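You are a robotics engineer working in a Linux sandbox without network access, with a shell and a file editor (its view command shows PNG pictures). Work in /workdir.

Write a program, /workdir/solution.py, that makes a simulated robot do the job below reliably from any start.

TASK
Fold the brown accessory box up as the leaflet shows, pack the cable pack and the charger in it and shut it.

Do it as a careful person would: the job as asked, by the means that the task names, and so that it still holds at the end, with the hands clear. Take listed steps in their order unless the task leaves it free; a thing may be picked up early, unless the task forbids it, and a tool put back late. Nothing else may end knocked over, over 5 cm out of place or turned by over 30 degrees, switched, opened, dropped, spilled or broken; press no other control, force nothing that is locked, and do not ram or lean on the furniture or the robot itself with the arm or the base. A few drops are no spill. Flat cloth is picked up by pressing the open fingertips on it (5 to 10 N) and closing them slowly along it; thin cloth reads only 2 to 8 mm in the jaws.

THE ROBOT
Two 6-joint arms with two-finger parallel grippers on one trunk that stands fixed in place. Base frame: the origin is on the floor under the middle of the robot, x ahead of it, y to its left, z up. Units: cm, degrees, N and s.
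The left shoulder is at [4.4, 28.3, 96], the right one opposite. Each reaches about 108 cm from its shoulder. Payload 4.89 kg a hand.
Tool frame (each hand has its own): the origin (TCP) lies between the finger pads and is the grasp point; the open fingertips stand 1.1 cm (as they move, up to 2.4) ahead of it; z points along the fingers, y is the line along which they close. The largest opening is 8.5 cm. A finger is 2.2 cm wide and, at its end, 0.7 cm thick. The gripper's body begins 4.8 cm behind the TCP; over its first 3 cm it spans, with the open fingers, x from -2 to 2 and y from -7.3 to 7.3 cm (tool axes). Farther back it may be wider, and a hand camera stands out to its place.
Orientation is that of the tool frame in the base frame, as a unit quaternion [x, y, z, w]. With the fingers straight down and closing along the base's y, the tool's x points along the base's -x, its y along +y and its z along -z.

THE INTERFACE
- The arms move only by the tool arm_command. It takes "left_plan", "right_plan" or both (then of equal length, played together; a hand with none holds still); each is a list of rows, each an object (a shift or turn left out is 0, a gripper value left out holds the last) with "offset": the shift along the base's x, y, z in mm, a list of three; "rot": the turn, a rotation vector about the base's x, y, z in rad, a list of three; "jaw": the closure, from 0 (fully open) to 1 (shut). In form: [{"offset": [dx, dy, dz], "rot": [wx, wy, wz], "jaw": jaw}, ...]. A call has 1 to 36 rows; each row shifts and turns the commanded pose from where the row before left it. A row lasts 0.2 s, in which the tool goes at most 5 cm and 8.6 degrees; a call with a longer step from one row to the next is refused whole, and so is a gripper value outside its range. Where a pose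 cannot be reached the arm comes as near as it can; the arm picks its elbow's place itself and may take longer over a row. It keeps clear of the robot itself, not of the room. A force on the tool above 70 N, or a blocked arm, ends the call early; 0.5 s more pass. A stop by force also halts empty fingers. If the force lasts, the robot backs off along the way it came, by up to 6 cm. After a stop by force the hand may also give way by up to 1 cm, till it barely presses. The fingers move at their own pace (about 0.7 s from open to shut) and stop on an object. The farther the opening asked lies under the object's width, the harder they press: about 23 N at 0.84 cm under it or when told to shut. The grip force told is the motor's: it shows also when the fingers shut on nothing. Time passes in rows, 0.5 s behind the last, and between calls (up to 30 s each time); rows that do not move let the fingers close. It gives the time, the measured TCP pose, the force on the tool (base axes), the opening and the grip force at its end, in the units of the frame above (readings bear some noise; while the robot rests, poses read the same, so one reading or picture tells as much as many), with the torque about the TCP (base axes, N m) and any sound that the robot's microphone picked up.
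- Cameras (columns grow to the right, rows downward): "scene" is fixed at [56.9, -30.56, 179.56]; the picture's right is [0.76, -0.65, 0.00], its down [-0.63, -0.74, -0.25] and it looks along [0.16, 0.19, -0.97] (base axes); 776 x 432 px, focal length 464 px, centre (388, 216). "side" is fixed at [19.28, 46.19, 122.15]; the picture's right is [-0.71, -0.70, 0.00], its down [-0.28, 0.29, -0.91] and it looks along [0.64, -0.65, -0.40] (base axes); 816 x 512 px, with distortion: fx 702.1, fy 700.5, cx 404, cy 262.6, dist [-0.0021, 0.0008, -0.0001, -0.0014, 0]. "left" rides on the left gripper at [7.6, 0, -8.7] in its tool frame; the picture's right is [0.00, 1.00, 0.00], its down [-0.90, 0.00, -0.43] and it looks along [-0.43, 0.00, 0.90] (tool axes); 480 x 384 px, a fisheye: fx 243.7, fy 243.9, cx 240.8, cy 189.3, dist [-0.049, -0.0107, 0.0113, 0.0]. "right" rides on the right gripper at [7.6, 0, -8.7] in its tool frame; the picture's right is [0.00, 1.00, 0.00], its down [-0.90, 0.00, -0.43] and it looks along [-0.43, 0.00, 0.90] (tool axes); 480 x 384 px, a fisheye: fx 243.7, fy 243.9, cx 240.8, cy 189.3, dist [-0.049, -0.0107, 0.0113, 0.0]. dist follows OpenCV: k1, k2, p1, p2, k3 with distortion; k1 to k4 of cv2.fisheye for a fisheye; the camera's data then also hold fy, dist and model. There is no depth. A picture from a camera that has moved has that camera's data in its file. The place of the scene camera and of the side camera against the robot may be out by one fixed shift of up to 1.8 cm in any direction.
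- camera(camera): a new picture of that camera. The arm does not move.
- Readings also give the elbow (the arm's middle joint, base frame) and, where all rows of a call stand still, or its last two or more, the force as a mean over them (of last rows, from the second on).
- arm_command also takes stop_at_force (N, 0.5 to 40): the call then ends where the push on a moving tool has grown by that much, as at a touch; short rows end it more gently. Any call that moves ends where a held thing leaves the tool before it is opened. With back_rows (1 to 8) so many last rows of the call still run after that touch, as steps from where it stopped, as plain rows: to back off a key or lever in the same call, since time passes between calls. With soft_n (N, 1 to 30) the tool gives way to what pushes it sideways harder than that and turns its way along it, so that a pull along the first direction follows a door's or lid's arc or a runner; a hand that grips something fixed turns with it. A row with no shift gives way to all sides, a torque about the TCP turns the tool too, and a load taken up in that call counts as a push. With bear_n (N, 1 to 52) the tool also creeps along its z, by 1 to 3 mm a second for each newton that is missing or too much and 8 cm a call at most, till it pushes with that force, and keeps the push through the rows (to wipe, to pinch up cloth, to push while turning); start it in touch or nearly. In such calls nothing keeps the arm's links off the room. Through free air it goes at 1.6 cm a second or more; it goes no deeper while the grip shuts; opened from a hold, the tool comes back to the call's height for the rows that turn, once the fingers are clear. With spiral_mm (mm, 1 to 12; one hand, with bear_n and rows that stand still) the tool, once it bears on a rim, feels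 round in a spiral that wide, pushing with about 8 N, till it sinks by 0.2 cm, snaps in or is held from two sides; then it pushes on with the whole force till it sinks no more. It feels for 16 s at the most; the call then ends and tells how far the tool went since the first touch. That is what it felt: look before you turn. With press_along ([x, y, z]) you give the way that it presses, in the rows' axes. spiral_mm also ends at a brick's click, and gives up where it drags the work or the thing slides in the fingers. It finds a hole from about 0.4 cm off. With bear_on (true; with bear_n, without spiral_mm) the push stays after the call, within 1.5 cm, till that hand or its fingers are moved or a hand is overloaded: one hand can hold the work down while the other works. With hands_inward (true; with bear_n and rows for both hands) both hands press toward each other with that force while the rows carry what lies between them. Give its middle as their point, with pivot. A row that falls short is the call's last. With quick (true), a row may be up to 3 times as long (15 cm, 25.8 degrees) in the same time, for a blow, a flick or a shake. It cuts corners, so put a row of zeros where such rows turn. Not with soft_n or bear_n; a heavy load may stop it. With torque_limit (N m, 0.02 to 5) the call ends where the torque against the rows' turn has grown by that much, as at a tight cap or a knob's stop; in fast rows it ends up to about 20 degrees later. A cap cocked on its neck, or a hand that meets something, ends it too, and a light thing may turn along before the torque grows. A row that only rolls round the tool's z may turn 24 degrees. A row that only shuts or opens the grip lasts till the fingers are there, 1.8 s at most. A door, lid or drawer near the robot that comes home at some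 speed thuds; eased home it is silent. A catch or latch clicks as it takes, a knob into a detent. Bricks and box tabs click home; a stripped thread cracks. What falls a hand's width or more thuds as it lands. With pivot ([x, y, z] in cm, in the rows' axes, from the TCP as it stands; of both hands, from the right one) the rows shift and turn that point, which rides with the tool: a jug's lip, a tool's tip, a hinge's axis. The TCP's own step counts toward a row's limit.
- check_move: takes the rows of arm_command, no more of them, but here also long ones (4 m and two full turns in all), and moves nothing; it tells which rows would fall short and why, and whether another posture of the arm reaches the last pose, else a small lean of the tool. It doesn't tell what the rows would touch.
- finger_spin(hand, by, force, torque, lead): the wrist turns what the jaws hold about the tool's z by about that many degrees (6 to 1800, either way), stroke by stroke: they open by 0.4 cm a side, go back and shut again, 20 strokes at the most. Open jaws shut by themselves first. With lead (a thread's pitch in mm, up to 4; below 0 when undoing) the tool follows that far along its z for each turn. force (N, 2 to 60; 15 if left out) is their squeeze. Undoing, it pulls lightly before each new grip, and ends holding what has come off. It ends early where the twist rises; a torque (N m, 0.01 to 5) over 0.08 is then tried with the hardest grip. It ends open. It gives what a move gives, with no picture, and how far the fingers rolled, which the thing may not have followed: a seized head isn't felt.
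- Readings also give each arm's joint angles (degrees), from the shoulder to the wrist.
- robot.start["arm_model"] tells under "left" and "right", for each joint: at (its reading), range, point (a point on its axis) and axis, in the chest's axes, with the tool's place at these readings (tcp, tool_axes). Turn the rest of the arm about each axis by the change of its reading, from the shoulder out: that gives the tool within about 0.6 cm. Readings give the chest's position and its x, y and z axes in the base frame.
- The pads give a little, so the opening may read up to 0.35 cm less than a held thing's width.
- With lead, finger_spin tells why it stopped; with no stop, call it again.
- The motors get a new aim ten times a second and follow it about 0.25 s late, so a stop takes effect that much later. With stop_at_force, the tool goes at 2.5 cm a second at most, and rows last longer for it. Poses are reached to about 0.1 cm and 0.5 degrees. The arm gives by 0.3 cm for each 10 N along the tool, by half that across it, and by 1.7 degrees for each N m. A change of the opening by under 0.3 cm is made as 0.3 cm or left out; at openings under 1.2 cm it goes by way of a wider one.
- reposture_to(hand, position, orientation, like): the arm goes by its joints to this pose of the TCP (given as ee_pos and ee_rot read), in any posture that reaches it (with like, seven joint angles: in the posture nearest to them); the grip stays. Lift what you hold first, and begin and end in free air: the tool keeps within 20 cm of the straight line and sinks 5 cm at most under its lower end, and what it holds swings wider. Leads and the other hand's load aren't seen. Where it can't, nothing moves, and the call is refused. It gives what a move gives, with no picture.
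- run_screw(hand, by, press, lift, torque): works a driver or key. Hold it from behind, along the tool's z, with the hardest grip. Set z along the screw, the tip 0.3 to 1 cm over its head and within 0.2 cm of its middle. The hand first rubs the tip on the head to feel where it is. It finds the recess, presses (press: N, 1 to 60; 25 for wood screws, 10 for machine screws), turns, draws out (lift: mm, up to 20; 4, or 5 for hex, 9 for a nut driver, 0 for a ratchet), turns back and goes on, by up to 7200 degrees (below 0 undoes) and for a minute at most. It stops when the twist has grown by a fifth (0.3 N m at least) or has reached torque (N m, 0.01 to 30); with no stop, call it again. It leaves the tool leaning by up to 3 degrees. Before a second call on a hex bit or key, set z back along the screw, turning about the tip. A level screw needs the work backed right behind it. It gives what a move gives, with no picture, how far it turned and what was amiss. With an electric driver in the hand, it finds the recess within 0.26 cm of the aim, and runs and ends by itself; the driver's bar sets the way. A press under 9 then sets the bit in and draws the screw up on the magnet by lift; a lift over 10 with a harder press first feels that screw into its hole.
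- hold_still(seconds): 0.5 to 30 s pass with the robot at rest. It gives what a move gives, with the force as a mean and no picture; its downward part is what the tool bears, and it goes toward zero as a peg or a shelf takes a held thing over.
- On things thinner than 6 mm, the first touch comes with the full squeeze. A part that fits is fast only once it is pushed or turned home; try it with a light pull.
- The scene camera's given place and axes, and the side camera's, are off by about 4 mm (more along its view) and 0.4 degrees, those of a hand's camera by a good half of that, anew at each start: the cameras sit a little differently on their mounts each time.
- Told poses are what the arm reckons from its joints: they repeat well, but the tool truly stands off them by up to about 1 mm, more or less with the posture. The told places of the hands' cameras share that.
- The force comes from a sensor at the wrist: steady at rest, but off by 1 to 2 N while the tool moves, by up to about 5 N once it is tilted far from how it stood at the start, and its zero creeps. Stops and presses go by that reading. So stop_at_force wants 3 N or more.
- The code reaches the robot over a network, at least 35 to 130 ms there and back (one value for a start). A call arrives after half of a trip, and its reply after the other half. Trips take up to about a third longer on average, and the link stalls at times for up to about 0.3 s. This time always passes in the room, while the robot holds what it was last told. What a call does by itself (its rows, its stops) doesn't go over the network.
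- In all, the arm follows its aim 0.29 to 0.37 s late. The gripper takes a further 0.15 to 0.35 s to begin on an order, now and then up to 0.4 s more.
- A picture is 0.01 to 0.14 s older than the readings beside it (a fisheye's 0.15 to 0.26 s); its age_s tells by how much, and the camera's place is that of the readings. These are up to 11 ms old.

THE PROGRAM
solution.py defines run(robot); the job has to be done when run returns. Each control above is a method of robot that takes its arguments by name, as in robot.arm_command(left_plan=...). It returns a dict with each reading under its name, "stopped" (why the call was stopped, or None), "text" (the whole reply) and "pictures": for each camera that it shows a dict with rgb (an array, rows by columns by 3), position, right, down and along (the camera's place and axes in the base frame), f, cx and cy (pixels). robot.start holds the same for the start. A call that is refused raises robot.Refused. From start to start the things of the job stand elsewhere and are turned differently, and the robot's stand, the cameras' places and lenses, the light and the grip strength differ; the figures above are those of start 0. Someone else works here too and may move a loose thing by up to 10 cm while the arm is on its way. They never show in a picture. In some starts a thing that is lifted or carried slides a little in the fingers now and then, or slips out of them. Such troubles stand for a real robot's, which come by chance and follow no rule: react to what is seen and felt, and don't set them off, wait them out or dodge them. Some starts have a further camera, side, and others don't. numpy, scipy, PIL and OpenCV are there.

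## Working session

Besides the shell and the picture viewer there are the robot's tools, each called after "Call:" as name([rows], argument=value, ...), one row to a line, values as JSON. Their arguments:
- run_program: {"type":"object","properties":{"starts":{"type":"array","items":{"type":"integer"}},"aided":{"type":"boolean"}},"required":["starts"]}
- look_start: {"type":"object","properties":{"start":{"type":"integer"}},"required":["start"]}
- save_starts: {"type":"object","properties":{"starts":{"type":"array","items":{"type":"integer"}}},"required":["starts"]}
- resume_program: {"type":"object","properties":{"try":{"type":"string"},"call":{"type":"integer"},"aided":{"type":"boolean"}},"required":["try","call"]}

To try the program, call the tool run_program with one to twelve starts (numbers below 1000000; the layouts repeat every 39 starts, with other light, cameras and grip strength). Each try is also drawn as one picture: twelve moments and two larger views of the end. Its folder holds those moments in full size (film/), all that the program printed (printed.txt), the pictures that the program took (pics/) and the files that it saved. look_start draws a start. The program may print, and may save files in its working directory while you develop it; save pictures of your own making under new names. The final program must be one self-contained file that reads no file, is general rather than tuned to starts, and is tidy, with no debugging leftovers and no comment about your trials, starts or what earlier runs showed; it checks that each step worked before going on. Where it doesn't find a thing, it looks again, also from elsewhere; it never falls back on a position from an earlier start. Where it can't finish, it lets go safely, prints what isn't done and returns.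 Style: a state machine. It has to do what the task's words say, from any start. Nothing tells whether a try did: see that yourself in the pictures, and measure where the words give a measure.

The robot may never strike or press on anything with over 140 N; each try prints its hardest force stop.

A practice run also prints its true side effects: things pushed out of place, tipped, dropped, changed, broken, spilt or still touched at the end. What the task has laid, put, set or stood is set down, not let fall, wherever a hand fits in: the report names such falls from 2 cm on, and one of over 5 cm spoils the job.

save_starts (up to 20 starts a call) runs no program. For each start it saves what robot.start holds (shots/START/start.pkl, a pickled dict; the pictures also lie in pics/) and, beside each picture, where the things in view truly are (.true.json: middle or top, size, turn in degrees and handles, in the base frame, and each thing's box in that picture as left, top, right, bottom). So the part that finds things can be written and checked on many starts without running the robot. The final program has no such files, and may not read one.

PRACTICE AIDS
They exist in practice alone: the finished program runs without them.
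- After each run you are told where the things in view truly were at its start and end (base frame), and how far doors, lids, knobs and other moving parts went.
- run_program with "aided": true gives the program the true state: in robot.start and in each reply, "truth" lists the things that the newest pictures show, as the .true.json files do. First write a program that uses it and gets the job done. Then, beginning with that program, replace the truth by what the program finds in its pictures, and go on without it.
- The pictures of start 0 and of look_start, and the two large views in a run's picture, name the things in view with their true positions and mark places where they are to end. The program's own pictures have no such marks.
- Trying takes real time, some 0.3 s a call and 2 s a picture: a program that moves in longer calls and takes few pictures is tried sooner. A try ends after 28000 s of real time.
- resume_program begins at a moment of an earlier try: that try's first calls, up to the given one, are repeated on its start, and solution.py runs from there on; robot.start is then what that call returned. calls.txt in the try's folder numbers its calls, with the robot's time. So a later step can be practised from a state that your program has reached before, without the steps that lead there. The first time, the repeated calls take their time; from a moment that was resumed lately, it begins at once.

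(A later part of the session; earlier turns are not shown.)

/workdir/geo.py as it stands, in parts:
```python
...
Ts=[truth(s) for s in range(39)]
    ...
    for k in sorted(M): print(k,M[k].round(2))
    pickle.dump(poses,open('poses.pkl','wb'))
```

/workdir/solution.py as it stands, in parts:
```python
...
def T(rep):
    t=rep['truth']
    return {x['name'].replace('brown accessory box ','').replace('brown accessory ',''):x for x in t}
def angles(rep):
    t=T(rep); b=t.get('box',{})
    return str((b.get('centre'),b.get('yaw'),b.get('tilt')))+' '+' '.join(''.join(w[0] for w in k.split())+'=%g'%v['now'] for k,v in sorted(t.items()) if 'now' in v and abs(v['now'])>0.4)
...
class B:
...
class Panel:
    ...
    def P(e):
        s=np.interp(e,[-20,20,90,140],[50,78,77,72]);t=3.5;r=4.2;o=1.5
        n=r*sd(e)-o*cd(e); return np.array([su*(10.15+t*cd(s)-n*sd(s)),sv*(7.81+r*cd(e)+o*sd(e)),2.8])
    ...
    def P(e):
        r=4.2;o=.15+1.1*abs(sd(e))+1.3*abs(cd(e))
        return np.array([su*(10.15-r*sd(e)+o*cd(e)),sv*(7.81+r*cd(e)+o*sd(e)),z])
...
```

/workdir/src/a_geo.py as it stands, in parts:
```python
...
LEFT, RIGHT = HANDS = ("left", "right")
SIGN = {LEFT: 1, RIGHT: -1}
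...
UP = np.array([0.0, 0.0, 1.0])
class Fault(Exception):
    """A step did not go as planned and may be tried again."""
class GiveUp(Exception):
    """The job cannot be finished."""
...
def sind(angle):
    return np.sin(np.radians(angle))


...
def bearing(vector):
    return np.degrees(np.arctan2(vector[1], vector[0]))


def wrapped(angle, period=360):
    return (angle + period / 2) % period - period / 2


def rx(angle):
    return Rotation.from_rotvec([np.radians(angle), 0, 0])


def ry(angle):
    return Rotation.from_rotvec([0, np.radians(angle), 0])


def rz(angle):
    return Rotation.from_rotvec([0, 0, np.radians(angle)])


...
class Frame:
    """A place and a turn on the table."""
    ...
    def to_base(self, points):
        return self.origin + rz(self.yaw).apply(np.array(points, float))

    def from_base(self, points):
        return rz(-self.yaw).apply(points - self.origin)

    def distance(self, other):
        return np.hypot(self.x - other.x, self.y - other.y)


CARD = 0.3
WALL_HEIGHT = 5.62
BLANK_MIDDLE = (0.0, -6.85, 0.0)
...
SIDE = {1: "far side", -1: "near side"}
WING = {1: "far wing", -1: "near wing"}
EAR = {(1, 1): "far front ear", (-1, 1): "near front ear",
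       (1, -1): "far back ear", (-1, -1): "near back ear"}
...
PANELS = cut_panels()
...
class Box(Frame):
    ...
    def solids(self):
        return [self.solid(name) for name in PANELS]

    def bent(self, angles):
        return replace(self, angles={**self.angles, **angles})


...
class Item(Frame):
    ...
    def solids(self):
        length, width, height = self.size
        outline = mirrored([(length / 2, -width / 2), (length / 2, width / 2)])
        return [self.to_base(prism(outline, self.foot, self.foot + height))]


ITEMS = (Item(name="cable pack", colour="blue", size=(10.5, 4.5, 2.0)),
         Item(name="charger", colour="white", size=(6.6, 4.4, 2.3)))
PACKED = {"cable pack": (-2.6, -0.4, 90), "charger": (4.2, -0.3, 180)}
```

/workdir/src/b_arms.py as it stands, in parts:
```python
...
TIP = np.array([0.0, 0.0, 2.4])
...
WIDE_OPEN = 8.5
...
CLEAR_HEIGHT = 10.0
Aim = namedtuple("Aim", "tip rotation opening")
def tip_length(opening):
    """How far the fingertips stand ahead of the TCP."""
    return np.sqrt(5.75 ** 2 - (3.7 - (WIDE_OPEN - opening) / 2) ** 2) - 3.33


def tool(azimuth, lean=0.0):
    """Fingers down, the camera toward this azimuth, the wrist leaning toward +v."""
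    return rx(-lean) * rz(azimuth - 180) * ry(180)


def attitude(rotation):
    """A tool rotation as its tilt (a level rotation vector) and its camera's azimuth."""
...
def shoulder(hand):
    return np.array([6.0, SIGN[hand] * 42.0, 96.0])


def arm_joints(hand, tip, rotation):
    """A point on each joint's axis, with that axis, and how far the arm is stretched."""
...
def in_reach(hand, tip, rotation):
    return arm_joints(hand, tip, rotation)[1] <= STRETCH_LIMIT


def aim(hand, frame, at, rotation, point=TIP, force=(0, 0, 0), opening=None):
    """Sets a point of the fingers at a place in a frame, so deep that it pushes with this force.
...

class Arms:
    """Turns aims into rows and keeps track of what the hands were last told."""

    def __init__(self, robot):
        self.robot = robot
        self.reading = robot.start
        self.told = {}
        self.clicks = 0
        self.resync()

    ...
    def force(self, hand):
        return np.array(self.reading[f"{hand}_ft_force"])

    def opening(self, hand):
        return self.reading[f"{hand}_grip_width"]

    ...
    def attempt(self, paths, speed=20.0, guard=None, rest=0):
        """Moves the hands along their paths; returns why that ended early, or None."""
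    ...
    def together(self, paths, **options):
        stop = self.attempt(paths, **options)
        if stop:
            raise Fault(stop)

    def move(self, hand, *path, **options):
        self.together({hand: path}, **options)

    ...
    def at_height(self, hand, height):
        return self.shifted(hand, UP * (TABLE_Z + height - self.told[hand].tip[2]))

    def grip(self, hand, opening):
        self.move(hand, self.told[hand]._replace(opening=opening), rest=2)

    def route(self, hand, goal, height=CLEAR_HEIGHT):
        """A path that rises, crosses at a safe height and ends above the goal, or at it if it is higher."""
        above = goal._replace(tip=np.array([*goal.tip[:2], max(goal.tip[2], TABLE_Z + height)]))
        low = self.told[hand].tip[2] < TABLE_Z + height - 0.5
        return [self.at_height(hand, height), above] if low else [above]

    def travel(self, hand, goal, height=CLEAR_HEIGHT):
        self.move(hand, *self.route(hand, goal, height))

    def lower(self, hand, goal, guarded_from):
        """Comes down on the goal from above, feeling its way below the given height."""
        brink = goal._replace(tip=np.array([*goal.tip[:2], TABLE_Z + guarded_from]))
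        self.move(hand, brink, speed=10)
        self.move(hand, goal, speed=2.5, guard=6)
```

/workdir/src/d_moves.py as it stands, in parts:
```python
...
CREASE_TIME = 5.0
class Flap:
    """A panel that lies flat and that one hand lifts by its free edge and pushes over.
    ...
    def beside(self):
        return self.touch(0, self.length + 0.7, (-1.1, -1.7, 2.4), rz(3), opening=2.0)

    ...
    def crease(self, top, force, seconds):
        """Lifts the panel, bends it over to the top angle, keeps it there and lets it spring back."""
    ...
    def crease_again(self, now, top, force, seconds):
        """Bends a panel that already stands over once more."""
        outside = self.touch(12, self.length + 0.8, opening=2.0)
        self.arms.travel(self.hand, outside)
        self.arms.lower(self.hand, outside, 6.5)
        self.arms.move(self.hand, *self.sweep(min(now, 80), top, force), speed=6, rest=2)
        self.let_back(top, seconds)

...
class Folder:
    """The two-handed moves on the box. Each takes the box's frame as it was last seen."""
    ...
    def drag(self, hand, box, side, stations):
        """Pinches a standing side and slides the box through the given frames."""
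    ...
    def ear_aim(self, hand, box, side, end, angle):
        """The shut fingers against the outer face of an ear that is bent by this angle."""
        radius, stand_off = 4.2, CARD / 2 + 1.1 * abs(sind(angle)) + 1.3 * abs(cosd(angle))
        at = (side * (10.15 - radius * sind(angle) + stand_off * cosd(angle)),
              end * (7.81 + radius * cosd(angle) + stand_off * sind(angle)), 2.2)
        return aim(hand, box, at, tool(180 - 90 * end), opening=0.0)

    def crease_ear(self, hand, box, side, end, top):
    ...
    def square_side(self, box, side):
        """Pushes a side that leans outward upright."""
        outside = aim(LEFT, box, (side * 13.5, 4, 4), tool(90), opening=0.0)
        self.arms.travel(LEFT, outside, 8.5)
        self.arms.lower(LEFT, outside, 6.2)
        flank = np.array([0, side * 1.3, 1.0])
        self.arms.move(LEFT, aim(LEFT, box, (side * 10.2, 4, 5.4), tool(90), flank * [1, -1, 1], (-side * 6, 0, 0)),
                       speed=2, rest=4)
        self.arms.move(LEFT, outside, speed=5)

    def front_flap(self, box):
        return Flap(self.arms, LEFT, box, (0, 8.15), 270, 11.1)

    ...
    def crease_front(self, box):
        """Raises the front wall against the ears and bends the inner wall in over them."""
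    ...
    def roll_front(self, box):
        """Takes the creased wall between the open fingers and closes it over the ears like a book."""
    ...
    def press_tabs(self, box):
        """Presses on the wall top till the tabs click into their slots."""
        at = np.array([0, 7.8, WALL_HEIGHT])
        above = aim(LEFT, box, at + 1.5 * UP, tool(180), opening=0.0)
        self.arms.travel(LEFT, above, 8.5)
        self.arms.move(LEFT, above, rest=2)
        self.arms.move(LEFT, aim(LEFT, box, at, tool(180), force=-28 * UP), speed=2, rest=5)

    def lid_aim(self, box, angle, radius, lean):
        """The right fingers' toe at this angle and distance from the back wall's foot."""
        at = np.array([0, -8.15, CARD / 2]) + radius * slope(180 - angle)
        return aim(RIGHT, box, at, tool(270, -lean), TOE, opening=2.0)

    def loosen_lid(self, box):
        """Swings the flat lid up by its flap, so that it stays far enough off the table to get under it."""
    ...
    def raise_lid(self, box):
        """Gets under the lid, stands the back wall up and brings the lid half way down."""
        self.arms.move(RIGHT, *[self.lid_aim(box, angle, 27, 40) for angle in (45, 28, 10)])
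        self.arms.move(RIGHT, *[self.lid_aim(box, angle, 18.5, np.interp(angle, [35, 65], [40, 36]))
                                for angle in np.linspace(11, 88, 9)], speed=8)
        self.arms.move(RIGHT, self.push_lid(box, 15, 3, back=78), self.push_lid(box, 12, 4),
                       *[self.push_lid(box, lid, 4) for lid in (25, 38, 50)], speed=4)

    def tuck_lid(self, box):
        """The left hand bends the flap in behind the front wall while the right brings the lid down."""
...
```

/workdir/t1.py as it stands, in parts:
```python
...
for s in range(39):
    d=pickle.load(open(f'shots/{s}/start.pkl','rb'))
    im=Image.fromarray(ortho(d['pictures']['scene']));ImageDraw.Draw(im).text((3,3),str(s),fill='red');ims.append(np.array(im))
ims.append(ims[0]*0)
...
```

```bash
cd /workdir/src && python - <<'E'
s=open('d_moves.py').read()
s=s.replace("flank = np.array([0, side * 1.3, 1.0])","flank = np.array([0, -side * 1.3, 1.0])").replace("flank * [1, -1, 1]","flank")
open('d_moves.py','w').write(s)
E
cat > c_eyes.py <<'E'
class Eyes:
    def __init__(self, robot):
        self.robot = robot

    def take(self, *names):
        return [(name, self.robot.camera(camera=name)) for name in names]


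E
cat > e_job.py <<'E'
# --------------------------------------------------------------------------- picking and placing

def grasp_rotation(item, azimuth, along, across):
    """The tool over an item, in the item's frame, leaning along and across the finger pads."""
    return rz(azimuth - item.yaw) * ry(along) * rx(-across) * tool(0)


def choose_grasp(item, narrow_only):
    """The most upright grasp that the left arm reaches: its lean, rotation, tip height and width."""
    home = bearing(shoulder(LEFT) - item.origin) % 360
    options = []
    for turn, width in ((0, item.size[1]), (90, item.size[0])):
        if turn and (narrow_only or width > WIDE_OPEN - 1.5):
            continue
        azimuth = home + wrapped(item.yaw + turn - home, 180)
        options += [(along + 3 * across + turn / 4, azimuth, along, across * np.sign(home - azimuth), width)
                    for along in range(0, 37, 4) for across in range(0, 19, 3)]
    for cost, azimuth, along, across, width in sorted(options):
        rotation = grasp_rotation(item, azimuth, along, across)
        height = (item.foot + 0.45 + tip_length(width) - TIP[2] + 1.1 * sind(along)
                  + (width / 2 + 0.7) * sind(abs(across)) - 0.2 * (across != 0))
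        if all(in_reach(LEFT, item.to_base([0, 0, z]), rz(item.yaw) * rotation) for z in (height, CLEAR_HEIGHT)):
            return cost, rotation, height, width
    raise Fault(f"the {item.name} is out of reach")


# ---------------------------------------------------------------------------------------- job

WORK_Y = -6.5
UPRIGHT = 90.0


class Job:
    """The state machine. Each state looks, does one piece of work and returns the next state."""

    def __init__(self, robot):
        self.arms = Arms(robot)
        self.eyes = Eyes(robot)
        self.folder = Folder(self.arms)
        self.box = Box()
        self.work = None
        self.items = {}
        self.tries = Counter()
        self.refused = robot.Refused

    def run(self):
        state = self.survey
        while state:
            try:
                state = state()
            except (Fault, self.refused) as fault:
                print(f"{state.__name__}: {fault}")
                self.count(state.__name__, 6)
                self.let_go()

    def count(self, what, most=3):
        """Counts a try at something; returns how many there were before."""
        self.tries[what] += 1
        if self.tries[what] > most:
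            raise GiveUp(f"{what} failed {most} times")
        return self.tries[what] - 1

    def let_go(self):
        self.arms.attempt({hand: [self.arms.at_height(hand, 20)] for hand in HANDS}, speed=8)

    # ---- looking

    def facing(self):
        """The box's frame, turned round if need be so that v points to the robot's left."""
        return Frame(self.box.x, self.box.y, wrapped(self.box.yaw, 180))

    def overlook(self, left=(2.5, 10.5, 21), right=(2.5, -10.5, 21), azimuths=(180, 180)):
        frame = self.facing()
        self.arms.together({hand: self.arms.route(hand, aim(hand, frame, at, tool(azimuth), opening=WIDE_OPEN), 14)
                            for hand, at, azimuth in zip(HANDS, (left, right), azimuths)}, rest=1)
        return self.eyes.take(LEFT, RIGHT, "scene")

    def look(self, *panels, **places):
        self.box = self.eyes.track_box(self.overlook(**places), self.box, panels)

    def hold(self, hand, at, other_goal, lean=25):
        """Presses the box down and makes sure that it still lies where it was seen."""
        self.folder.hold(hand, self.facing(), at, other_goal, lean)
        seen, self.box = self.box, self.eyes.track_box(self.eyes.take(LEFT, RIGHT, "scene"), self.box, ())
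        if seen.distance(self.box) > 0.8 or abs(wrapped(seen.yaw - self.box.yaw)) > 3:
            raise Fault("the box has moved")

    # ---- states

    def survey(self):
        self.arms.together({hand: [aim(hand, Frame(), (66, SIGN[hand] * 30 - 5, 36), tool(180))] for hand in HANDS}, rest=1)
        views = self.eyes.take(LEFT, RIGHT, "scene")
        self.box = self.eyes.find_box(views, self.box)
        self.items = {item.name: self.eyes.find_item(views, item) for item in ITEMS}
        self.work = Frame(min(self.eyes.table_edge(views, self.box) + 10.5, 76), WORK_Y, 0)
        self.backdrop = self.work.x + 25
        return self.calibrate

    def calibrate(self):
        views = self.overlook((-3, 9, 19), (-3, -16, 19), (90, 270))[:2] + self.overlook()
        self.box = self.eyes.calibrate(views, self.box)
        return self.make_room

    def stations(self):
        """The frames through which the blank slides to the place of work, clear of what stands behind."""
        turn = wrapped(self.box.yaw)
        outline = np.concatenate([self.box.from_base(solid) for solid in self.box.solids()]) - BLANK_MIDDLE
        begin, end = self.box.to_base(BLANK_MIDDLE), self.work.to_base(BLANK_MIDDLE)
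        frames = []
        for part in np.linspace(0, 1, 4 + int(abs(turn) / 8)):
            yaw = turn * (1 - part)
            x = min(end[0], self.backdrop - 3 - rz(yaw).apply(outline)[:, 0].max())
            middle = np.array([x, begin[1] + part * (end[1] - begin[1]), 0])
            frames.append(Frame(*(middle - rz(yaw).apply(BLANK_MIDDLE))[:2], yaw))
        return frames

    def in_the_way(self, item):
        corners = item.solids()[0]
        for frame in [self.box] + self.stations():
            u, v, _ = frame.from_base(corners).T
            if u.min() < 19.5 and u.max() > -19.5 and v.min() < 24.5 and v.max() > -36:
                return True
        return choose_grasp(item, False)[0] > 0

    def make_room(self):
        for item in sorted(self.items.values(), key=lambda item: -item.y):
            if self.in_the_way(item):
                self.count(f"putting the {item.name} aside", 5)
                others = [other for other in self.items.values() if other is not item]
                places = [replace(item, x=self.work.x + dx, y=WORK_Y + dy, yaw=180, foot=0.0)
                          for dy in (30, 36, 42) for dx in (-3, 3, 9, 14)]
                free = [place for place in places
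                        if not self.in_the_way(place) and all(place.distance(other) > 11.5 for other in others)]
                if not free:
                    raise GiveUp(f"there is no room to put the {item.name} aside")
                self.carry(item.name, min(free, key=item.distance), 3.0, False)
                return self.make_room
        return self.fold_sides

    def fold_sides(self):
        self.look(*SIDE.values())
        nearer = -1 if abs(wrapped(self.box.yaw)) < 90 else 1
        if self.box.angles[SIDE[nearer]] < 60:
            self.fold_side(nearer)
        elif self.box.distance(self.work) > 2.5 or abs(wrapped(self.box.yaw)) > 5:
            self.count("sliding the blank into place")
            self.box.yaw = wrapped(self.box.yaw)
            self.arms.travel(LEFT, aim(LEFT, self.work, (0, 30, 21), tool(180)))
            self.folder.drag(RIGHT, self.box, nearer, self.stations())
            self.box = replace(self.box, x=self.work.x, y=self.work.y, yaw=self.work.yaw)
        else:
            side = min(SIDE, key=lambda side: self.box.angles[SIDE[side]])
            if self.box.angles[SIDE[side]] > 84:
                return self.fold_ears
            self.fold_side(side)
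        return self.fold_sides

    def fold_side(self, side):
        self.count(f"folding the {SIDE[side]}", 4)
        away = side if abs(wrapped(self.box.yaw)) < 90 else -side

        def flap():
            return Flap(self.arms, RIGHT, self.facing(), (away * 10.15, -4), 90 + 90 * away, 5.32)

        self.hold(LEFT, (0, 4, CARD), flap().beside())
        now = self.box.angles[SIDE[side]]
        if now < 35:
            flap().crease(158, 8, CREASE_TIME)
        else:
            flap().crease_again(now, 164, 10, CREASE_TIME)

    def fold_ears(self):
        self.look(*SIDE.values(), *EAR.values())
        for end, hand, holder in ((-1, RIGHT, LEFT), (1, LEFT, RIGHT)):
            sides = [side for side in (1, -1) if self.box.angles[EAR[side, end]] < 78]
            if sides:
                self.hold(holder, (0, -4 * end, CARD), self.folder.ear_aim(hand, self.box, sides[0], end, -65))
                for side in sides:
                    self.folder.crease_ear(hand, self.box, side, end, 150 + 7 * self.count(f"folding the {EAR[side, end]}"))
                return self.fold_ears
        return self.square_sides

    def square_sides(self):
        sides = [side for side in (-1, 1) if self.box.angles[SIDE[side]] < 88]
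        if not sides or self.tries["standing the sides upright"] == 2:
            return self.fold_front
        self.count("standing the sides upright")
        self.hold(RIGHT, (0, -4, CARD), aim(LEFT, self.box, (sides[0] * 13.5, 6, 0), tool(90)))
        for side in sides:
            self.folder.square_side(self.box, side)
        self.look(*SIDE.values(), *EAR.values())
        return self.square_sides

    def fold_front(self):
        self.count("folding the front wall", 1)
        self.hold(RIGHT, (0, -4, CARD), self.folder.front_flap(self.box).beside())
        self.folder.crease_front(self.box)
        self.eyes.track_box(self.eyes.take(LEFT, RIGHT, "scene"), self.box, ())
        self.folder.roll_front(self.box)
        self.folder.press_tabs(self.box)
        self.box = self.box.bent(dict.fromkeys(("front", "top", "inner"), UPRIGHT))
        self.look("front")
        print("clicks", self.arms.clicks)
        if self.box.angles["front"] < 85:
            return self.fold_front
        return self.fold_wings

    def fold_wings(self):
        self.look(*WING.values(), "flap", left=(2.5, -2, 21), right=(2.5, -23, 21))
        for side in (-1, 1):
            now = self.box.angles[WING[side]]
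            if now < 90:
                self.count(f"folding the {WING[side]}", 4)

                def flap():
                    return Flap(self.arms, RIGHT, self.box, (side * 9.7, -24), 90 + 90 * side, 4.55)

                self.hold(LEFT, (-side * 1.5, -20, CARD), flap().beside(), 30)
                if now < 35:
                    flap().crease(163, 3, CREASE_TIME)
                else:
                    flap().crease_again(now, 172, 4, CREASE_TIME)
                return self.fold_wings
        if self.box.angles["flap"] < 35:
            self.count("folding the flap")

            def flap():
                return Flap(self.arms, RIGHT, self.box, (0, -28.76), 90, 4.55)

            self.hold(LEFT, (0, -16, CARD), flap().beside(), 30)
            flap().crease(116, 3, 0)
            return self.fold_wings
        return self.pack

    def is_packed(self, item):
        u, v, _ = self.box.from_base(item.solids()[0]).T
        return abs(u).max() < 8.6 and -7 < v.min() and v.max() < 6.2

    def pack(self):
        self.look()
        for name, item in self.items.items():
            if not self.is_packed(item):
                self.count(f"packing the {name}", 5)
                u, v, yaw = PACKED[name]
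                x, y, _ = self.box.to_base((u, v, 0))
                self.arms.travel(RIGHT, aim(RIGHT, self.box, (2.5, -25, 21), tool(180)))
                self.carry(name, replace(item, x=x, y=y, yaw=self.box.yaw + yaw, foot=CARD), WALL_HEIGHT + 1.5, True)
                return self.pack
        return self.shut

    def shut(self):
        self.count("shutting the lid", 1)
        self.hold(LEFT, (0, 7.8, WALL_HEIGHT), self.folder.lid_aim(self.box, 5, 26, 35), 45)
        self.folder.loosen_lid(self.box)
        self.eyes.track_box(self.eyes.take(LEFT, RIGHT, "scene"), self.box, ())
        self.folder.raise_lid(self.box)
        self.eyes.track_box(self.eyes.take(LEFT, RIGHT, "scene"), self.box, ())
        self.folder.tuck_lid(self.box)
        self.box = self.box.bent(dict.fromkeys(("back", "lid", "flap"), UPRIGHT))
        self.look("lid")
        self.look("lid", left=(0, 14, 14), right=(-12, -10, 14), azimuths=(90, 180))
        return None

    # ---- handling the things to pack

    def sight(self, name, narrow_only):
        """Brings the open left hand over an item and looks till it is seen right below."""
        for _ in range(4):
            item = self.items[name]
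            _, rotation, _, width = choose_grasp(item, narrow_only)
            self.arms.travel(LEFT, aim(LEFT, item, (0, 0, 0), rotation, opening=WIDE_OPEN))
            self.items[name] = self.eyes.find_item(self.eyes.take(LEFT), item)
            if item.distance(self.items[name]) < 2 and abs(wrapped(item.yaw - self.items[name].yaw, 180)) < 15:
                return self.items[name]
        raise Fault(f"the {name} is not seen where it was")

    def carry(self, name, place, lift, narrow_only):
        item = self.sight(name, narrow_only)
        _, rotation, height, width = choose_grasp(item, narrow_only)
        around = aim(LEFT, item, height * UP, rotation, opening=width + 1.9)
        self.arms.travel(LEFT, around)
        self.arms.lower(LEFT, around, item.foot + item.size[2] + 1)
        self.arms.grip(LEFT, width - 0.7)
        if abs(self.arms.opening(LEFT) - width + 0.1) > 0.45:
            raise Fault(f"the {name} is not between the fingers")
        azimuth = attitude(rotation)[2]
        place = replace(place, yaw=170 + wrapped(place.yaw + azimuth - 170, 180) - azimuth)
        height -= item.foot
        self.arms.move(LEFT, self.arms.at_height(LEFT, height + lift), aim(LEFT, place, (height + lift) * UP, rotation), speed=15)
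        self.arms.lower(LEFT, aim(LEFT, place, (height + place.foot + 0.3) * UP, rotation), height + lift - 1)
        self.arms.attempt({LEFT: [aim(LEFT, place, (height + place.foot - 0.1) * UP, rotation)]}, speed=1, guard=4)
        self.arms.grip(LEFT, width + 1.0)
        self.items[name] = place
        self.sight(name, True)


def run(robot):
    job = Job(robot)
    try:
        job.run()
    except GiveUp as reason:
        print(f"Not done: {reason}")
        job.let_go()
E
cat > dbg_truth.py <<'E'

# ---- practice only
import pickle, re
_N={'front wall':'front','wall top':'top','inner wall':'inner','back wall':'back','lid':'lid','lid flap':'flap'}
for _a,_b in(('left','far'),('right','near')):
    _N.update({_a+' side':_b+' side',_a+' lid wing':_b+' wing',_a+' front ear':_b+' front ear',_a+' back ear':_b+' back ear'})
_PIV={'back wall':(0,-8.15),'front wall':(0,8.15),'left side':(10.15,0),'right side':(-10.15,0)}
_T={}; _n=[0]; _log=open('log.txt','w'); _A={}
def _eat(rep):
    t={x['name'].replace('brown accessory box ','').replace('brown accessory ',''):x for x in rep.get('truth') or []}; _T.update(t); return t
def _short(n): return ''.join(w[0] for w in n.split()) if ' ' in n else n
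def _changes(A):
    now={_short(v):round(_T[k]['now']) for k,v in _N.items() if k in _T}
    if 'box' in _T: now['box']=(*_T['box']['centre'][:2],_T['box']['yaw'],_T['box']['tilt'])
    for k in('cable pack','charger'):
        if k in _T: now[k[:3]]=(*_T[k]['centre'],_T[k]['yaw'],_T[k]['tilt'])
    s=' '.join(f'{k}={v}' for k,v in now.items() if A.get(k,0)!=v).replace(', ',','); A.update(now); return s
def _tbox(t):
    A=[];B=[]
    if 'box' in t: A.append((0,0));B.append(t['box']['centre'][:2])
    for k,p in _PIV.items():
        if k in t: A.append(p);B.append(t[k]['pivot'][:2])
    for k,p in(('lid',(0,-13.45)),('lid flap',(0,-28.76))):
        if k in t and t[k]['pivot'][2]<74.5: A.append(p);B.append(t[k]['pivot'][:2])
    if len(A)<2: return _tbox(_T)
    A=np.array(A,float);B=np.array(B);a0,b0=A.mean(0),B.mean(0);M=(A-a0).T@(B-b0)
    a=np.degrees(np.arctan2(M[0,1]-M[1,0],M[0,0]+M[1,1]));o=b0-rz(a).apply(np.r_[a0,0])[:2]
    return Box(o[0],o[1],a).bent({v:_T[k]['now'] for k,v in _N.items() if k in _T})
class _Robot:
    def __init__(s,r): s.r=r; s.start=r.start; s.Refused=r.Refused; s.t={}; s.pics=[]; s.n=0
    def note(s,rep,tag):
        import inspect
        s.n+=1; s.flush(); _eat(rep); s.time=rep['time_s']
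        who='/'.join(f.function for f in inspect.stack()[3:9][::-1] if f.function not in('send','attempt','together','move','run','_run'))[-40:]
        f=lambda v,n=1:','.join('%.*f'%(n,x) for x in v)
        o=''
        for h in HANDS:
            tip=np.array(rep[h+'_ee_pos'])+Rotation.from_quat(rep[h+'_ee_rot']).apply(TIP)
            if _job: tip=_job[0].box.from_base(tip)
            o+=f" {h[0].upper() if h in tag else h[0]}({f(tip)}) F{f(rep[h+'_ft_force'],0)} w{rep[h+'_grip_width']:.1f}" if h in tag else f" {h[0]}F{f(rep[h+'_ft_force'],0)}"
        extra=[l for l in rep['text'].split('\n') if not l.startswith(('left_','right_','left joints','right joints','chest','time_s','stops so far')) and 'as was asked' not in l]
        print(s.n,rep['time_s'],who,o,_changes(_A),' | '.join(extra)[:200],file=_log,flush=True); return rep
    def flush(s):
        if s.pics:
            b=_tbox(s.t) if 'box' in _T else None
            pickle.dump(dict(pics=s.pics,box=b and (b.x,b.y,b.yaw,b.angles),items={k:_T[k] for k in('cable pack','charger') if k in _T},seen=list(s.t)),open('look%03d.pkl'%(s.n-1),'wb'))
        s.pics=[]; s.t={}
    def arm_command(s,**k): return s.note(s.r.arm_command(**k),' '.join(k))
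    def hold_still(s,**k): return s.note(s.r.hold_still(**k),'')
    def camera(s,camera):
        s.n+=1; rep=s.r.camera(camera=camera); s.t.update(_eat(rep)); s.pics.append((camera,rep['pictures'][camera])); return rep
_job=[]; _run=run; _init=Job.__init__
def _ini(s,robot): _init(s,robot); _job.append(s)
Job.__init__=_ini
def run(robot):
    r=_Robot(robot); _eat(robot.start)
    try: _run(r)
    finally: r.n+=1; r.flush()
E
cat > dbg_fake.py <<'E'
_B={}
def _fb(s,views,box,panels=()):
    c=_changes(_B)
    if c: print(s.robot.n,s.robot.time,c)
    return _tbox(s.robot.t)
Eyes.track_box=Eyes.find_box=Eyes.calibrate=_fb
def _fi(s,views,item):
    t=_T[item.name]; return replace(item,x=t['centre'][0],y=t['centre'][1],yaw=t['yaw']+90,foot=t['foot_top_z'][0]-74)
Eyes.find_item=_fi
Eyes.table_edge=lambda s,v,b: b.x-18
E
cat > ../build.sh <<'E'
#!/bin/bash
cd /workdir/src; cat a_geo.py b_arms.py c_eyes.py d_moves.py e_job.py > ../core.py; cat ../core.py "$@" > ../solution.py; cd ..; python -c "import ast;ast.parse(open('solution.py').read())"
E
chmod +x ../build.sh; cd ..; ./build.sh dbg_truth.py dbg_fake.py; df -h . | tail -1; du -sh runs
cat > dry.py <<'E'
# dry run with a kinematic fake robot: catches exceptions and refused rows
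import pickle,sys,numpy as np
import core as c
from core import *
s=int(sys.argv[1]); st=pickle.load(open(f'shots/{s}/start.pkl','rb')); P=pickle.load(open('poses.pkl','rb'))[s]
from geo import Ts
class R:
    class Refused(Exception): pass
    start=st; r=dict(st); t=0; n=0
    def arm_command(s,stop_at_force=None,**k):
        s.r=dict(s.r,text='',stopped=None); s.n+=1
        for h,rows in k.items():
            h=h[:-5]; assert len(rows)<=36
            for row in rows:
                assert np.linalg.norm(row['offset'])<=50 and np.degrees(np.linalg.norm(row['rot']))<=8.6,row
                s.r[h+'_ee_pos']=np.array(s.r[h+'_ee_pos'])+np.array(row['offset'])/10
                s.r[h+'_ee_rot']=(Rotation.from_rotvec(row['rot'])*Rotation.from_quat(s.r[h+'_ee_rot'])).as_quat()
                Rr=Rotation.from_quat(s.r[h+'_ee_rot']); D=arm_joints(h,s.r[h+'_ee_pos']+Rr.apply(TIP),Rr)[1]
                if D>81: print('stretch',h,s.n,round(D,1),s.r[h+'_ee_pos'].round(1))
                if 'jaw' in row:
                    w=8.5*(1-row['jaw']); s.r[h+'_grip_width']=max(w,.9)+(.6 if 3.5<w<6 else 0)
            s.r[h+'_ft_force']=[0,0,30]
        s.t+=len(rows)*.2+.6; return s.r
    def hold_still(s,seconds): s.t+=seconds+.6; return s.r
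    def camera(s,camera): return {'pictures':st['pictures']}
r=R(); job=Job(r)
def tb(s,v,b,panels=()):
    if b.x==0: b=Box(*P[0],np.degrees(P[1]))
    return b.bent({p:(60 if p=='flap' else 91) for p in PANELS if job.tries['folding the '+p]})
Eyes.track_box=Eyes.find_box=Eyes.calibrate=tb
Eyes.find_item=lambda e,v,i,*a:i if i.x else replace(i,x=Ts[s][i.name]['centre'][0],y=Ts[s][i.name]['centre'][1],yaw=Ts[s][i.name]['yaw']+90)
Eyes.table_edge=lambda s,v,b: min(b.x-18,65)
try: job.run()
except GiveUp as e: print('GIVEUP',e)
print(s,r.n,round(r.t),[k[12:15] for k in job.tries if 'aside' in k])
E
for s in 19 0 2 25; do python dry.py $s 2>&1 | tail -8; done
```

```text
/dev/vda        252G  1.8G   80G   3% /
199M	runs
clicks 0
19 179 465 ['cha']
calibrate: a place is out of the left hand's reach
calibrate: a place is out of the left hand's reach
calibrate: a place is out of the left hand's reach
calibrate: a place is out of the left hand's reach
calibrate: a place is out of the left hand's reach
calibrate: a place is out of the left hand's reach
GIVEUP calibrate failed 6 times
0 14 16 []
clicks 0
2 191 494 ['cab', 'cha']
clicks 0
25 190 487 ['cab', 'cha']
```

```bash
cd /workdir/src && python - <<'E'
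s=open('b_arms.py').read()
s=s.replace('''class Arms:
''','''def vantage(hand, frame, at, azimuth):
    """The open, upright hand at a place, or as near to it as the arm reaches."""
    tip, rotation = frame.to_base(at), tool(frame.yaw + azimuth)
    while not in_reach(hand, tip, rotation):
        tip[:2] += 0.01 * (shoulder(hand) - tip)[:2]
    return Aim(tip, rotation, WIDE_OPEN)


class Arms:
''')
open('b_arms.py','w').write(s)
s=open('e_job.py').read()
s=s.replace("aim(hand, frame, at, tool(azimuth), opening=WIDE_OPEN), 14)","vantage(hand, frame, at, azimuth), 14)")
s=s.replace("aim(hand, Frame(), (66, SIGN[hand] * 30 - 5, 36), tool(180))","vantage(hand, Frame(), (66, SIGN[hand] * 30 - 5, 36), 180)")
open('e_job.py','w').write(s)
E
cd ..; ./build.sh dbg_truth.py dbg_fake.py; for s in $(seq 0 38); do python dry.py $s 2>&1 | grep -v clicks | uniq | tail -3; done | tr '\n' ';'
```

```text
0 190 481 ['cha', 'cab'];1 179 464 ['cha'];2 191 493 ['cab', 'cha'];3 190 482 ['cab', 'cha'];4 190 480 ['cha', 'cab'];5 190 485 ['cha', 'cab'];6 190 483 ['cha', 'cab'];7 179 467 ['cab'];8 190 482 ['cab', 'cha'];9 190 488 ['cha', 'cab'];10 179 467 ['cab'];11 190 483 ['cab', 'cha'];12 179 467 ['cha'];13 190 480 ['cab', 'cha'];14 179 468 ['cab'];15 190 477 ['cab', 'cha'];16 179 467 ['cha'];17 190 485 ['cha', 'cab'];18 190 479 ['cab', 'cha'];19 179 465 ['cha'];20 190 483 ['cab', 'cha'];21 190 481 ['cab', 'cha'];22 179 464 ['cha'];23 179 466 ['cha'];24 190 480 ['cab', 'cha'];25 190 486 ['cab', 'cha'];26 179 467 ['cha'];27 190 481 ['cab', 'cha'];28 190 482 ['cab', 'cha'];29 179 466 ['cab'];30 190 480 ['cha', 'cab'];31 179 465 ['cha'];32 179 463 ['cha'];33 190 477 ['cab', 'cha'];34 190 480 ['cha', 'cab'];35 190 482 ['cab', 'cha'];36 168 449 [];37 179 469 ['cha'];38 190 486 ['cha', 'cab'];
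```

Call:
run_program(starts=[13], aided=true)

```text
start 13: the program ran to its end; ended at 615 s after 326 calls; force stops 0; side effects: none; picture: runs/036_start13/film.png
truly, at the start (base frame, cm): brown accessory box middle [75.6, -17.9, 74.1], turned 177.0 degrees; cable pack middle [79.5, 20.7, 75.0], turned 41.0 degrees; brown accessory box inside top [75.6, -18.1, 74.3], turned 177.0 degrees; charger middle [64.3, 18.8, 75.1], turned 128.0 degrees; brown accessory box right lid wing middle [62.9, -38.9, 74.1], turned to 0.0 degrees (shut 90.0, open 0.0); brown accessory box lid middle [74.7, -39.0, 74.1], turned to 0.0 degrees (shut 90.0, open 0.0); brown accessory box right back ear middle [62.4, -28.1, 74.1], turned to 0.0 degrees (shut 90.0, open 0.0); brown accessory box back wall middle [75.1, -28.8, 74.1], turned to -0.0 degrees (shut 90.0, open 0.0); brown accessory box lid flap middle [74.3, -48.9, 74.1], turned to 0.0 degrees (shut 90.0, open 0.0); brown accessory box right side middle [62.8, -17.4, 74.1], turned to 0.0 degrees (shut 90.0, open 0.0); brown accessory box left lid wing middle [86.4, -39.9, 74.1], turned to 0.0 degrees (shut 90.0, open 0.0); brown accessory box left back ear middle [87.9, -29.2, 74.1], turned to 0.0 degrees (shut 90.0, open 0.0); brown accessory box right front ear middle [63.3, -6.6, 74.1], turned to -0.0 degrees (shut 90.0, open 0.0); brown accessory box left side middle [88.4, -18.5, 74.1], turned to 0.0 degrees (shut 90.0, open 0.0); brown accessory box inner wall middle [76.4, -1.2, 74.1], turned to -0.0 degrees (shut 90.0, open 0.0); brown accessory box front wall middle [76.1, -7.1, 74.1], turned to -0.0 degrees (shut 90.0, open 0.0)
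truly, at the end (base frame, cm): brown accessory box middle [68.4, -6.5, 74.2], turned 180.0 degrees; cable pack middle [77.3, 23.6, 75.0], turned 90.0 degrees; brown accessory box inside top [68.4, -6.7, 74.3], turned 180.0 degrees; charger middle [65.1, 23.6, 75.1], turned 90.0 degrees; brown accessory box wall top middle [68.4, 1.3, 79.5], turned to 90.0 degrees (shut 90.0, open 0.0); brown accessory box left back ear middle [75.6, -14.6, 76.8], turned to 85.5 degrees (shut 90.0, open 0.0); brown accessory box left side middle [78.5, -6.5, 76.8], turned to 90.0 degrees (shut 90.0, open 0.0); brown accessory box inner wall middle [68.4, 0.9, 76.8], turned to 89.2 degrees (shut 90.0, open 0.0); brown accessory box lid middle [68.3, -27.7, 74.1], turned to 0.0 degrees (shut 90.0, open 0.0); brown accessory box front wall middle [68.4, 1.7, 76.8], turned to 89.5 degrees (shut 90.0, open 0.0); brown accessory box left front ear middle [75.6, 1.3, 76.8], turned to 89.6 degrees (shut 90.0, open 0.0); brown accessory box right back ear middle [61.1, -14.6, 76.8], turned to 85.7 degrees (shut 90.0, open 0.0); brown accessory box right lid wing middle [59.0, -28.0, 76.2], turned to 99.2 degrees (shut 90.0, open 0.0); brown accessory box lid flap middle [68.3, -37.5, 74.2], turned to 0.1 degrees (shut 90.0, open 0.0); brown accessory box left lid wing middle [80.1, -28.0, 74.2], turned to 1.4 degrees (shut 90.0, open 0.0); brown accessory box right side middle [58.2, -6.5, 76.8], turned to 90.0 degrees (shut 90.0, open 0.0)
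truly, parts that move: brown accessory box right lid wing turns from 90 (shut) to 0 (open) degrees: 0 at the start, 0 to 169.1 on the way, 99.2 at the end; brown accessory box lid turns from 90 (shut) to 0 (open) degrees: 0 at the start, 0 to 0 on the way, 0 at the end; brown accessory box right back ear turns from 90 (shut) to 0 (open) degrees: 0 at the start, -69.2 to 146.5 on the way, 85.7 at the end; brown accessory box back wall turns from 90 (shut) to 0 (open) degrees: -0 at the start, -0 to 0.1 on the way, -0 at the end; brown accessory box lid flap turns from 90 (shut) to 0 (open) degrees: 0 at the start, 0 to 0.1 on the way, 0.1 at the end; brown accessory box right side turns from 90 (shut) to 0 (open) degrees: 0 at the start, 0 to 158.2 on the way, 90 at the end; brown accessory box left lid wing turns from 90 (shut) to 0 (open) degrees: 0 at the start, 0 to 1.4 on the way, 1.4 at the end; brown accessory box left back ear turns from 90 (shut) to 0 (open) degrees: 0 at the start, -69 to 146.7 on the way, 85.5 at the end
4 1.9 box=(75.6,-17.9,177.0,0) cab=(79.5,20.7,75.0,41.0,0) cha=(64.3,18.8,75.1,128.0,0)
42 51.8 cab=(77.3,23.6,75.0,90.0,0) cha=(65.1,23.6,75.1,90.0,0)
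59 87.6 ns=93 nfe=-38 nbe=-38 box=(75.7,-17.9,178.0,0)
70 110.3 ns=90 box=(68.2,-6.5,180.0,0)
87 144.1 fs=92 ffe=-37 fbe=-37
113 195.3 fs=85 fbe=86 ns=86 nbe=86
135 246.4 fs=84 ffe=86 ns=87 nfe=84 box=(68.3,-6.5,180.0,0)
155 277.9 fs=89 ns=92
172 312.8 front=52 top=57 inner=21 fs=90 ffe=87 ns=90 nfe=87
202 371.9 front=90 top=90 inner=89 ffe=90 nfe=90 box=(68.4,-6.5,180.0,0)
clicks 2
257 476.1 nw=99
274 511.2 fw=1
Not done: folding the far wing failed 4 times
```

```bash
cd /workdir; ls runs/036_start13 | head -50 | tr '\n' ' '; awk '$1>=46 && $1<=56 || $1>=208 && $1<=275' runs/036_start13/log.txt | cut -c1-170
```

```text
calls.txt film film.png log.txt look004.pkl look008.pkl look012.pkl look014.pkl look025.pkl look027.pkl look038.pkl look042.pkl look048.pkl look059.pkl look070.pkl look076.pkl look087.pkl look091.pkl look097.pkl look113.pkl look119.pkl look135.pkl look141.pkl look155.pkl look161.pkl look172.pkl look202.pkl look206.pkl look212.pkl look223.pkl look229.pkl look240.pkl look246.pkl look257.pkl look263.pkl look274.pkl look280.pkl look291.pkl look297.pkl look308.pkl look314.pkl look325.pkl pics printed.txt solution.py 49 61.2 crease/lift/travel  lF-5,-0,35 R(-17.3,-4.1,9.9) F0,0,0 w2.0  
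50 62.7 fold_side/crease/lift  lF-4,-0,35 R(-17.3,-4.1,0.9) F0,0,0 w2.0  
51 63.9 fold_side/crease/lift  lF-4,-0,34 R(-17.3,-4.2,-0.0) F0,1,2 w2.0  
52 67.2 fold_side/crease/lift  lF-3,-0,34 R(-15.4,-4.0,3.3) F-11,-1,3 w2.0 ns=40 box=(75.6,-17.9,178.0,0) 
53 73.2 fold_sides/fold_side/crease  lF-3,-1,34 R(-7.3,-4.0,1.8) F-3,1,9 w1.9 ns=158 nfe=-69 nbe=-69 box=(75.7,-17.9,178.0,0) 
54 78.8 fold_sides/fold_side/crease/let_back  lF0,-2,33 rF-2,-0,8  
55 82.3 fold_side/crease/let_back  lF-0,-2,34 R(-15.3,-4.1,10.7) F0,-0,-0 w1.9 ns=93 nfe=-38 nbe=-38 
56 87.6 fold_sides/look/overlook  L(1.2,11.4,21.0) F-0,-0,0 w8.5 R(2.7,-10.5,20.9) F-0,0,-0 w8.5  
208 379.3 fold_wings/hold/hold  L(1.5,-21.0,1.8) F0,-1,0 w0.0 rF1,-0,-1  
209 381.3 fold_wings/hold/hold  L(1.5,-21.0,0.8) F-1,-3,34 w0.0 rF1,0,-1  
213 383.4 crease/lift/travel  lF-1,-3,34 R(-16.1,-24.1,9.9) F1,-0,-1 w2.0  
214 384.9 fold_wings/crease/lift  lF-1,-2,34 R(-16.1,-24.0,0.8) F1,0,-0 w2.0  
215 386.0 fold_wings/crease/lift  lF-2,-2,34 R(-16.1,-24.1,-0.2) F0,-0,-1 w2.0  
216 389.4 fold_wings/crease/lift  lF-1,-3,34 R(-14.1,-24.0,2.7) F-0,0,-0 w2.0  
217 393.9 fold_wings/crease  lF-1,-3,34 R(-7.6,-24.0,1.1) F0,0,-1 w2.0  
218 399.5 fold_wings/crease/let_back  lF-1,-3,34 rF0,0,-1  
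219 403.0 fold_wings/crease/let_back  lF-0,-3,34 R(-14.4,-24.0,9.9) F0,0,-1 w2.0  
220 408.3 fold_wings/look/overlook  L(2.5,-2.0,21.0) F1,-1,-0 w8.5 R(2.6,-23.1,20.9) F0,0,-1 w8.5  
224 411.9 fold_wings/hold/hold  L(1.5,-21.0,10.0) F0,-1,0 w0.0 R(-16.0,-24.2,9.8) F0,-0,-1 w2.0  
225 413.6 fold_wings/hold/hold  L(1.5,-21.0,1.9) F1,-1,0 w0.0 rF1,0,-0  
226 415.5 fold_wings/hold/hold  L(1.5,-21.0,0.8) F-1,-3,34 w0.0 rF1,0,-1  
230 417.6 crease/lift/travel  lF-1,-3,34 R(-16.0,-24.1,9.8) F1,0,-0 w2.0  
231 419.2 fold_wings/crease/lift  lF-1,-3,34 R(-16.0,-24.1,0.8) F0,0,-0 w2.0  
232 420.3 fold_wings/crease/lift  lF-1,-3,34 R(-16.0,-24.1,-0.2) F-2,0,1 w2.0  
233 423.6 fold_wings/crease/lift  lF-1,-3,34 R(-14.0,-24.1,2.7) F-0,1,-1 w2.0  
234 428.2 fold_wings/crease  lF-1,-3,34 R(-7.5,-24.1,1.0) F0,0,-1 w2.0  
235 433.8 fold_wings/crease/let_back  lF-1,-3,34 rF0,-0,-1  
236 437.3 fold_wings/crease/let_back  lF-0,-3,34 R(-14.2,-24.1,9.9) F0,0,-1 w2.0  
237 442.5 fold_wings/look/overlook  L(2.5,-2.0,21.0) F0,-1,-0 w8.5 R(2.6,-23.1,20.9) F0,0,-1 w8.5  
241 446.1 fold_wings/hold/hold  L(1.4,-21.0,10.0) F0,-1,0 w0.0 R(-15.9,-24.2,9.7) F1,0,-1 w1.9  
242 447.9 fold_wings/hold/hold  L(1.5,-21.0,1.9) F1,-2,1 w0.0 rF1,0,-1  
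243 449.8 fold_wings/hold/hold  L(1.5,-21.0,0.9) F-1,-3,32 w0.0 rF1,0,-1  
247 451.9 crease/lift/travel  lF-1,-3,32 R(-15.9,-24.2,9.7) F1,0,-0 w1.9  
248 453.4 fold_wings/crease/lift  lF-1,-3,32 R(-15.9,-24.2,0.7) F1,0,-1 w1.9  
249 454.6 fold_wings/crease/lift  lF-0,-4,32 R(-15.9,-24.2,0.0) F-2,1,8 w1.9  
250 457.9 fold_wings/crease/lift  lF0,-4,31 R(-14.5,-24.1,2.6) F-16,-0,6 w1.9 nw=38 
251 462.4 fold_wings/crease  lF-1,-3,32 R(-7.4,-24.2,1.0) F-0,0,2 w1.9 nw=169 
252 468.0 fold_wings/crease/let_back  lF-1,-3,32 rF1,-0,2 nw=168 
253 471.6 fold_wings/crease/let_back  lF1,-2,34 R(-14.1,-24.1,9.9) F0,0,-1 w1.9 nw=99 
254 476.1 fold_wings/look/overlook  L(2.5,-2.0,21.0) F0,-1,-1 w8.5 R(2.9,-23.2,20.7) F-0,0,-1 w8.5  
258 480.5 fold_wings/hold/hold  L(-1.5,-21.0,10.0) F1,-1,-0 w0.0 R(16.5,-24.1,9.7) F0,-0,-1 w2.0  
259 482.3 fold_wings/hold/hold  L(-1.5,-21.0,1.9) F0,-1,0 w0.0 rF0,0,-1  
260 484.2 fold_wings/hold/hold  L(-1.5,-21.0,0.8) F1,-1,33 w0.0 rF0,0,-1  
264 486.3 crease/lift/travel  lF1,-1,32 R(16.4,-24.2,9.7) F0,-0,-1 w2.0  
265 487.8 fold_wings/crease/lift  lF1,-1,33 R(16.4,-24.1,0.7) F1,1,-0 w2.0  
266 488.9 fold_wings/crease/lift  lF1,-1,32 R(16.5,-24.1,-0.0) F-2,-1,6 w2.0  
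267 492.3 fold_wings/crease/lift  lF1,-1,33 R(14.4,-24.1,2.4) F2,0,-2 w2.0 fw=1 
268 496.8 fold_wings/crease  lF1,-1,32 R(7.9,-24.2,0.8) F1,0,-0 w2.0  
269 502.4 fold_wings/crease/let_back  lF1,-1,33 rF1,0,-0  
270 505.9 fold_wings/crease/let_back  lF1,-1,33 R(14.7,-24.1,9.8) F1,0,-1 w2.0  
271 511.2 fold_wings/look/overlook  L(2.5,-2.0,21.0) F0,-1,-0 w8.5 R(2.8,-23.1,20.7) F1,0,-1 w8.5  
275 514.8 fold_wings/hold/hold  L(-1.5,-21.0,10.0) F1,-1,0 w0.0 R(16.5,-24.0,9.6) F0,0,-0 w1.9  
```

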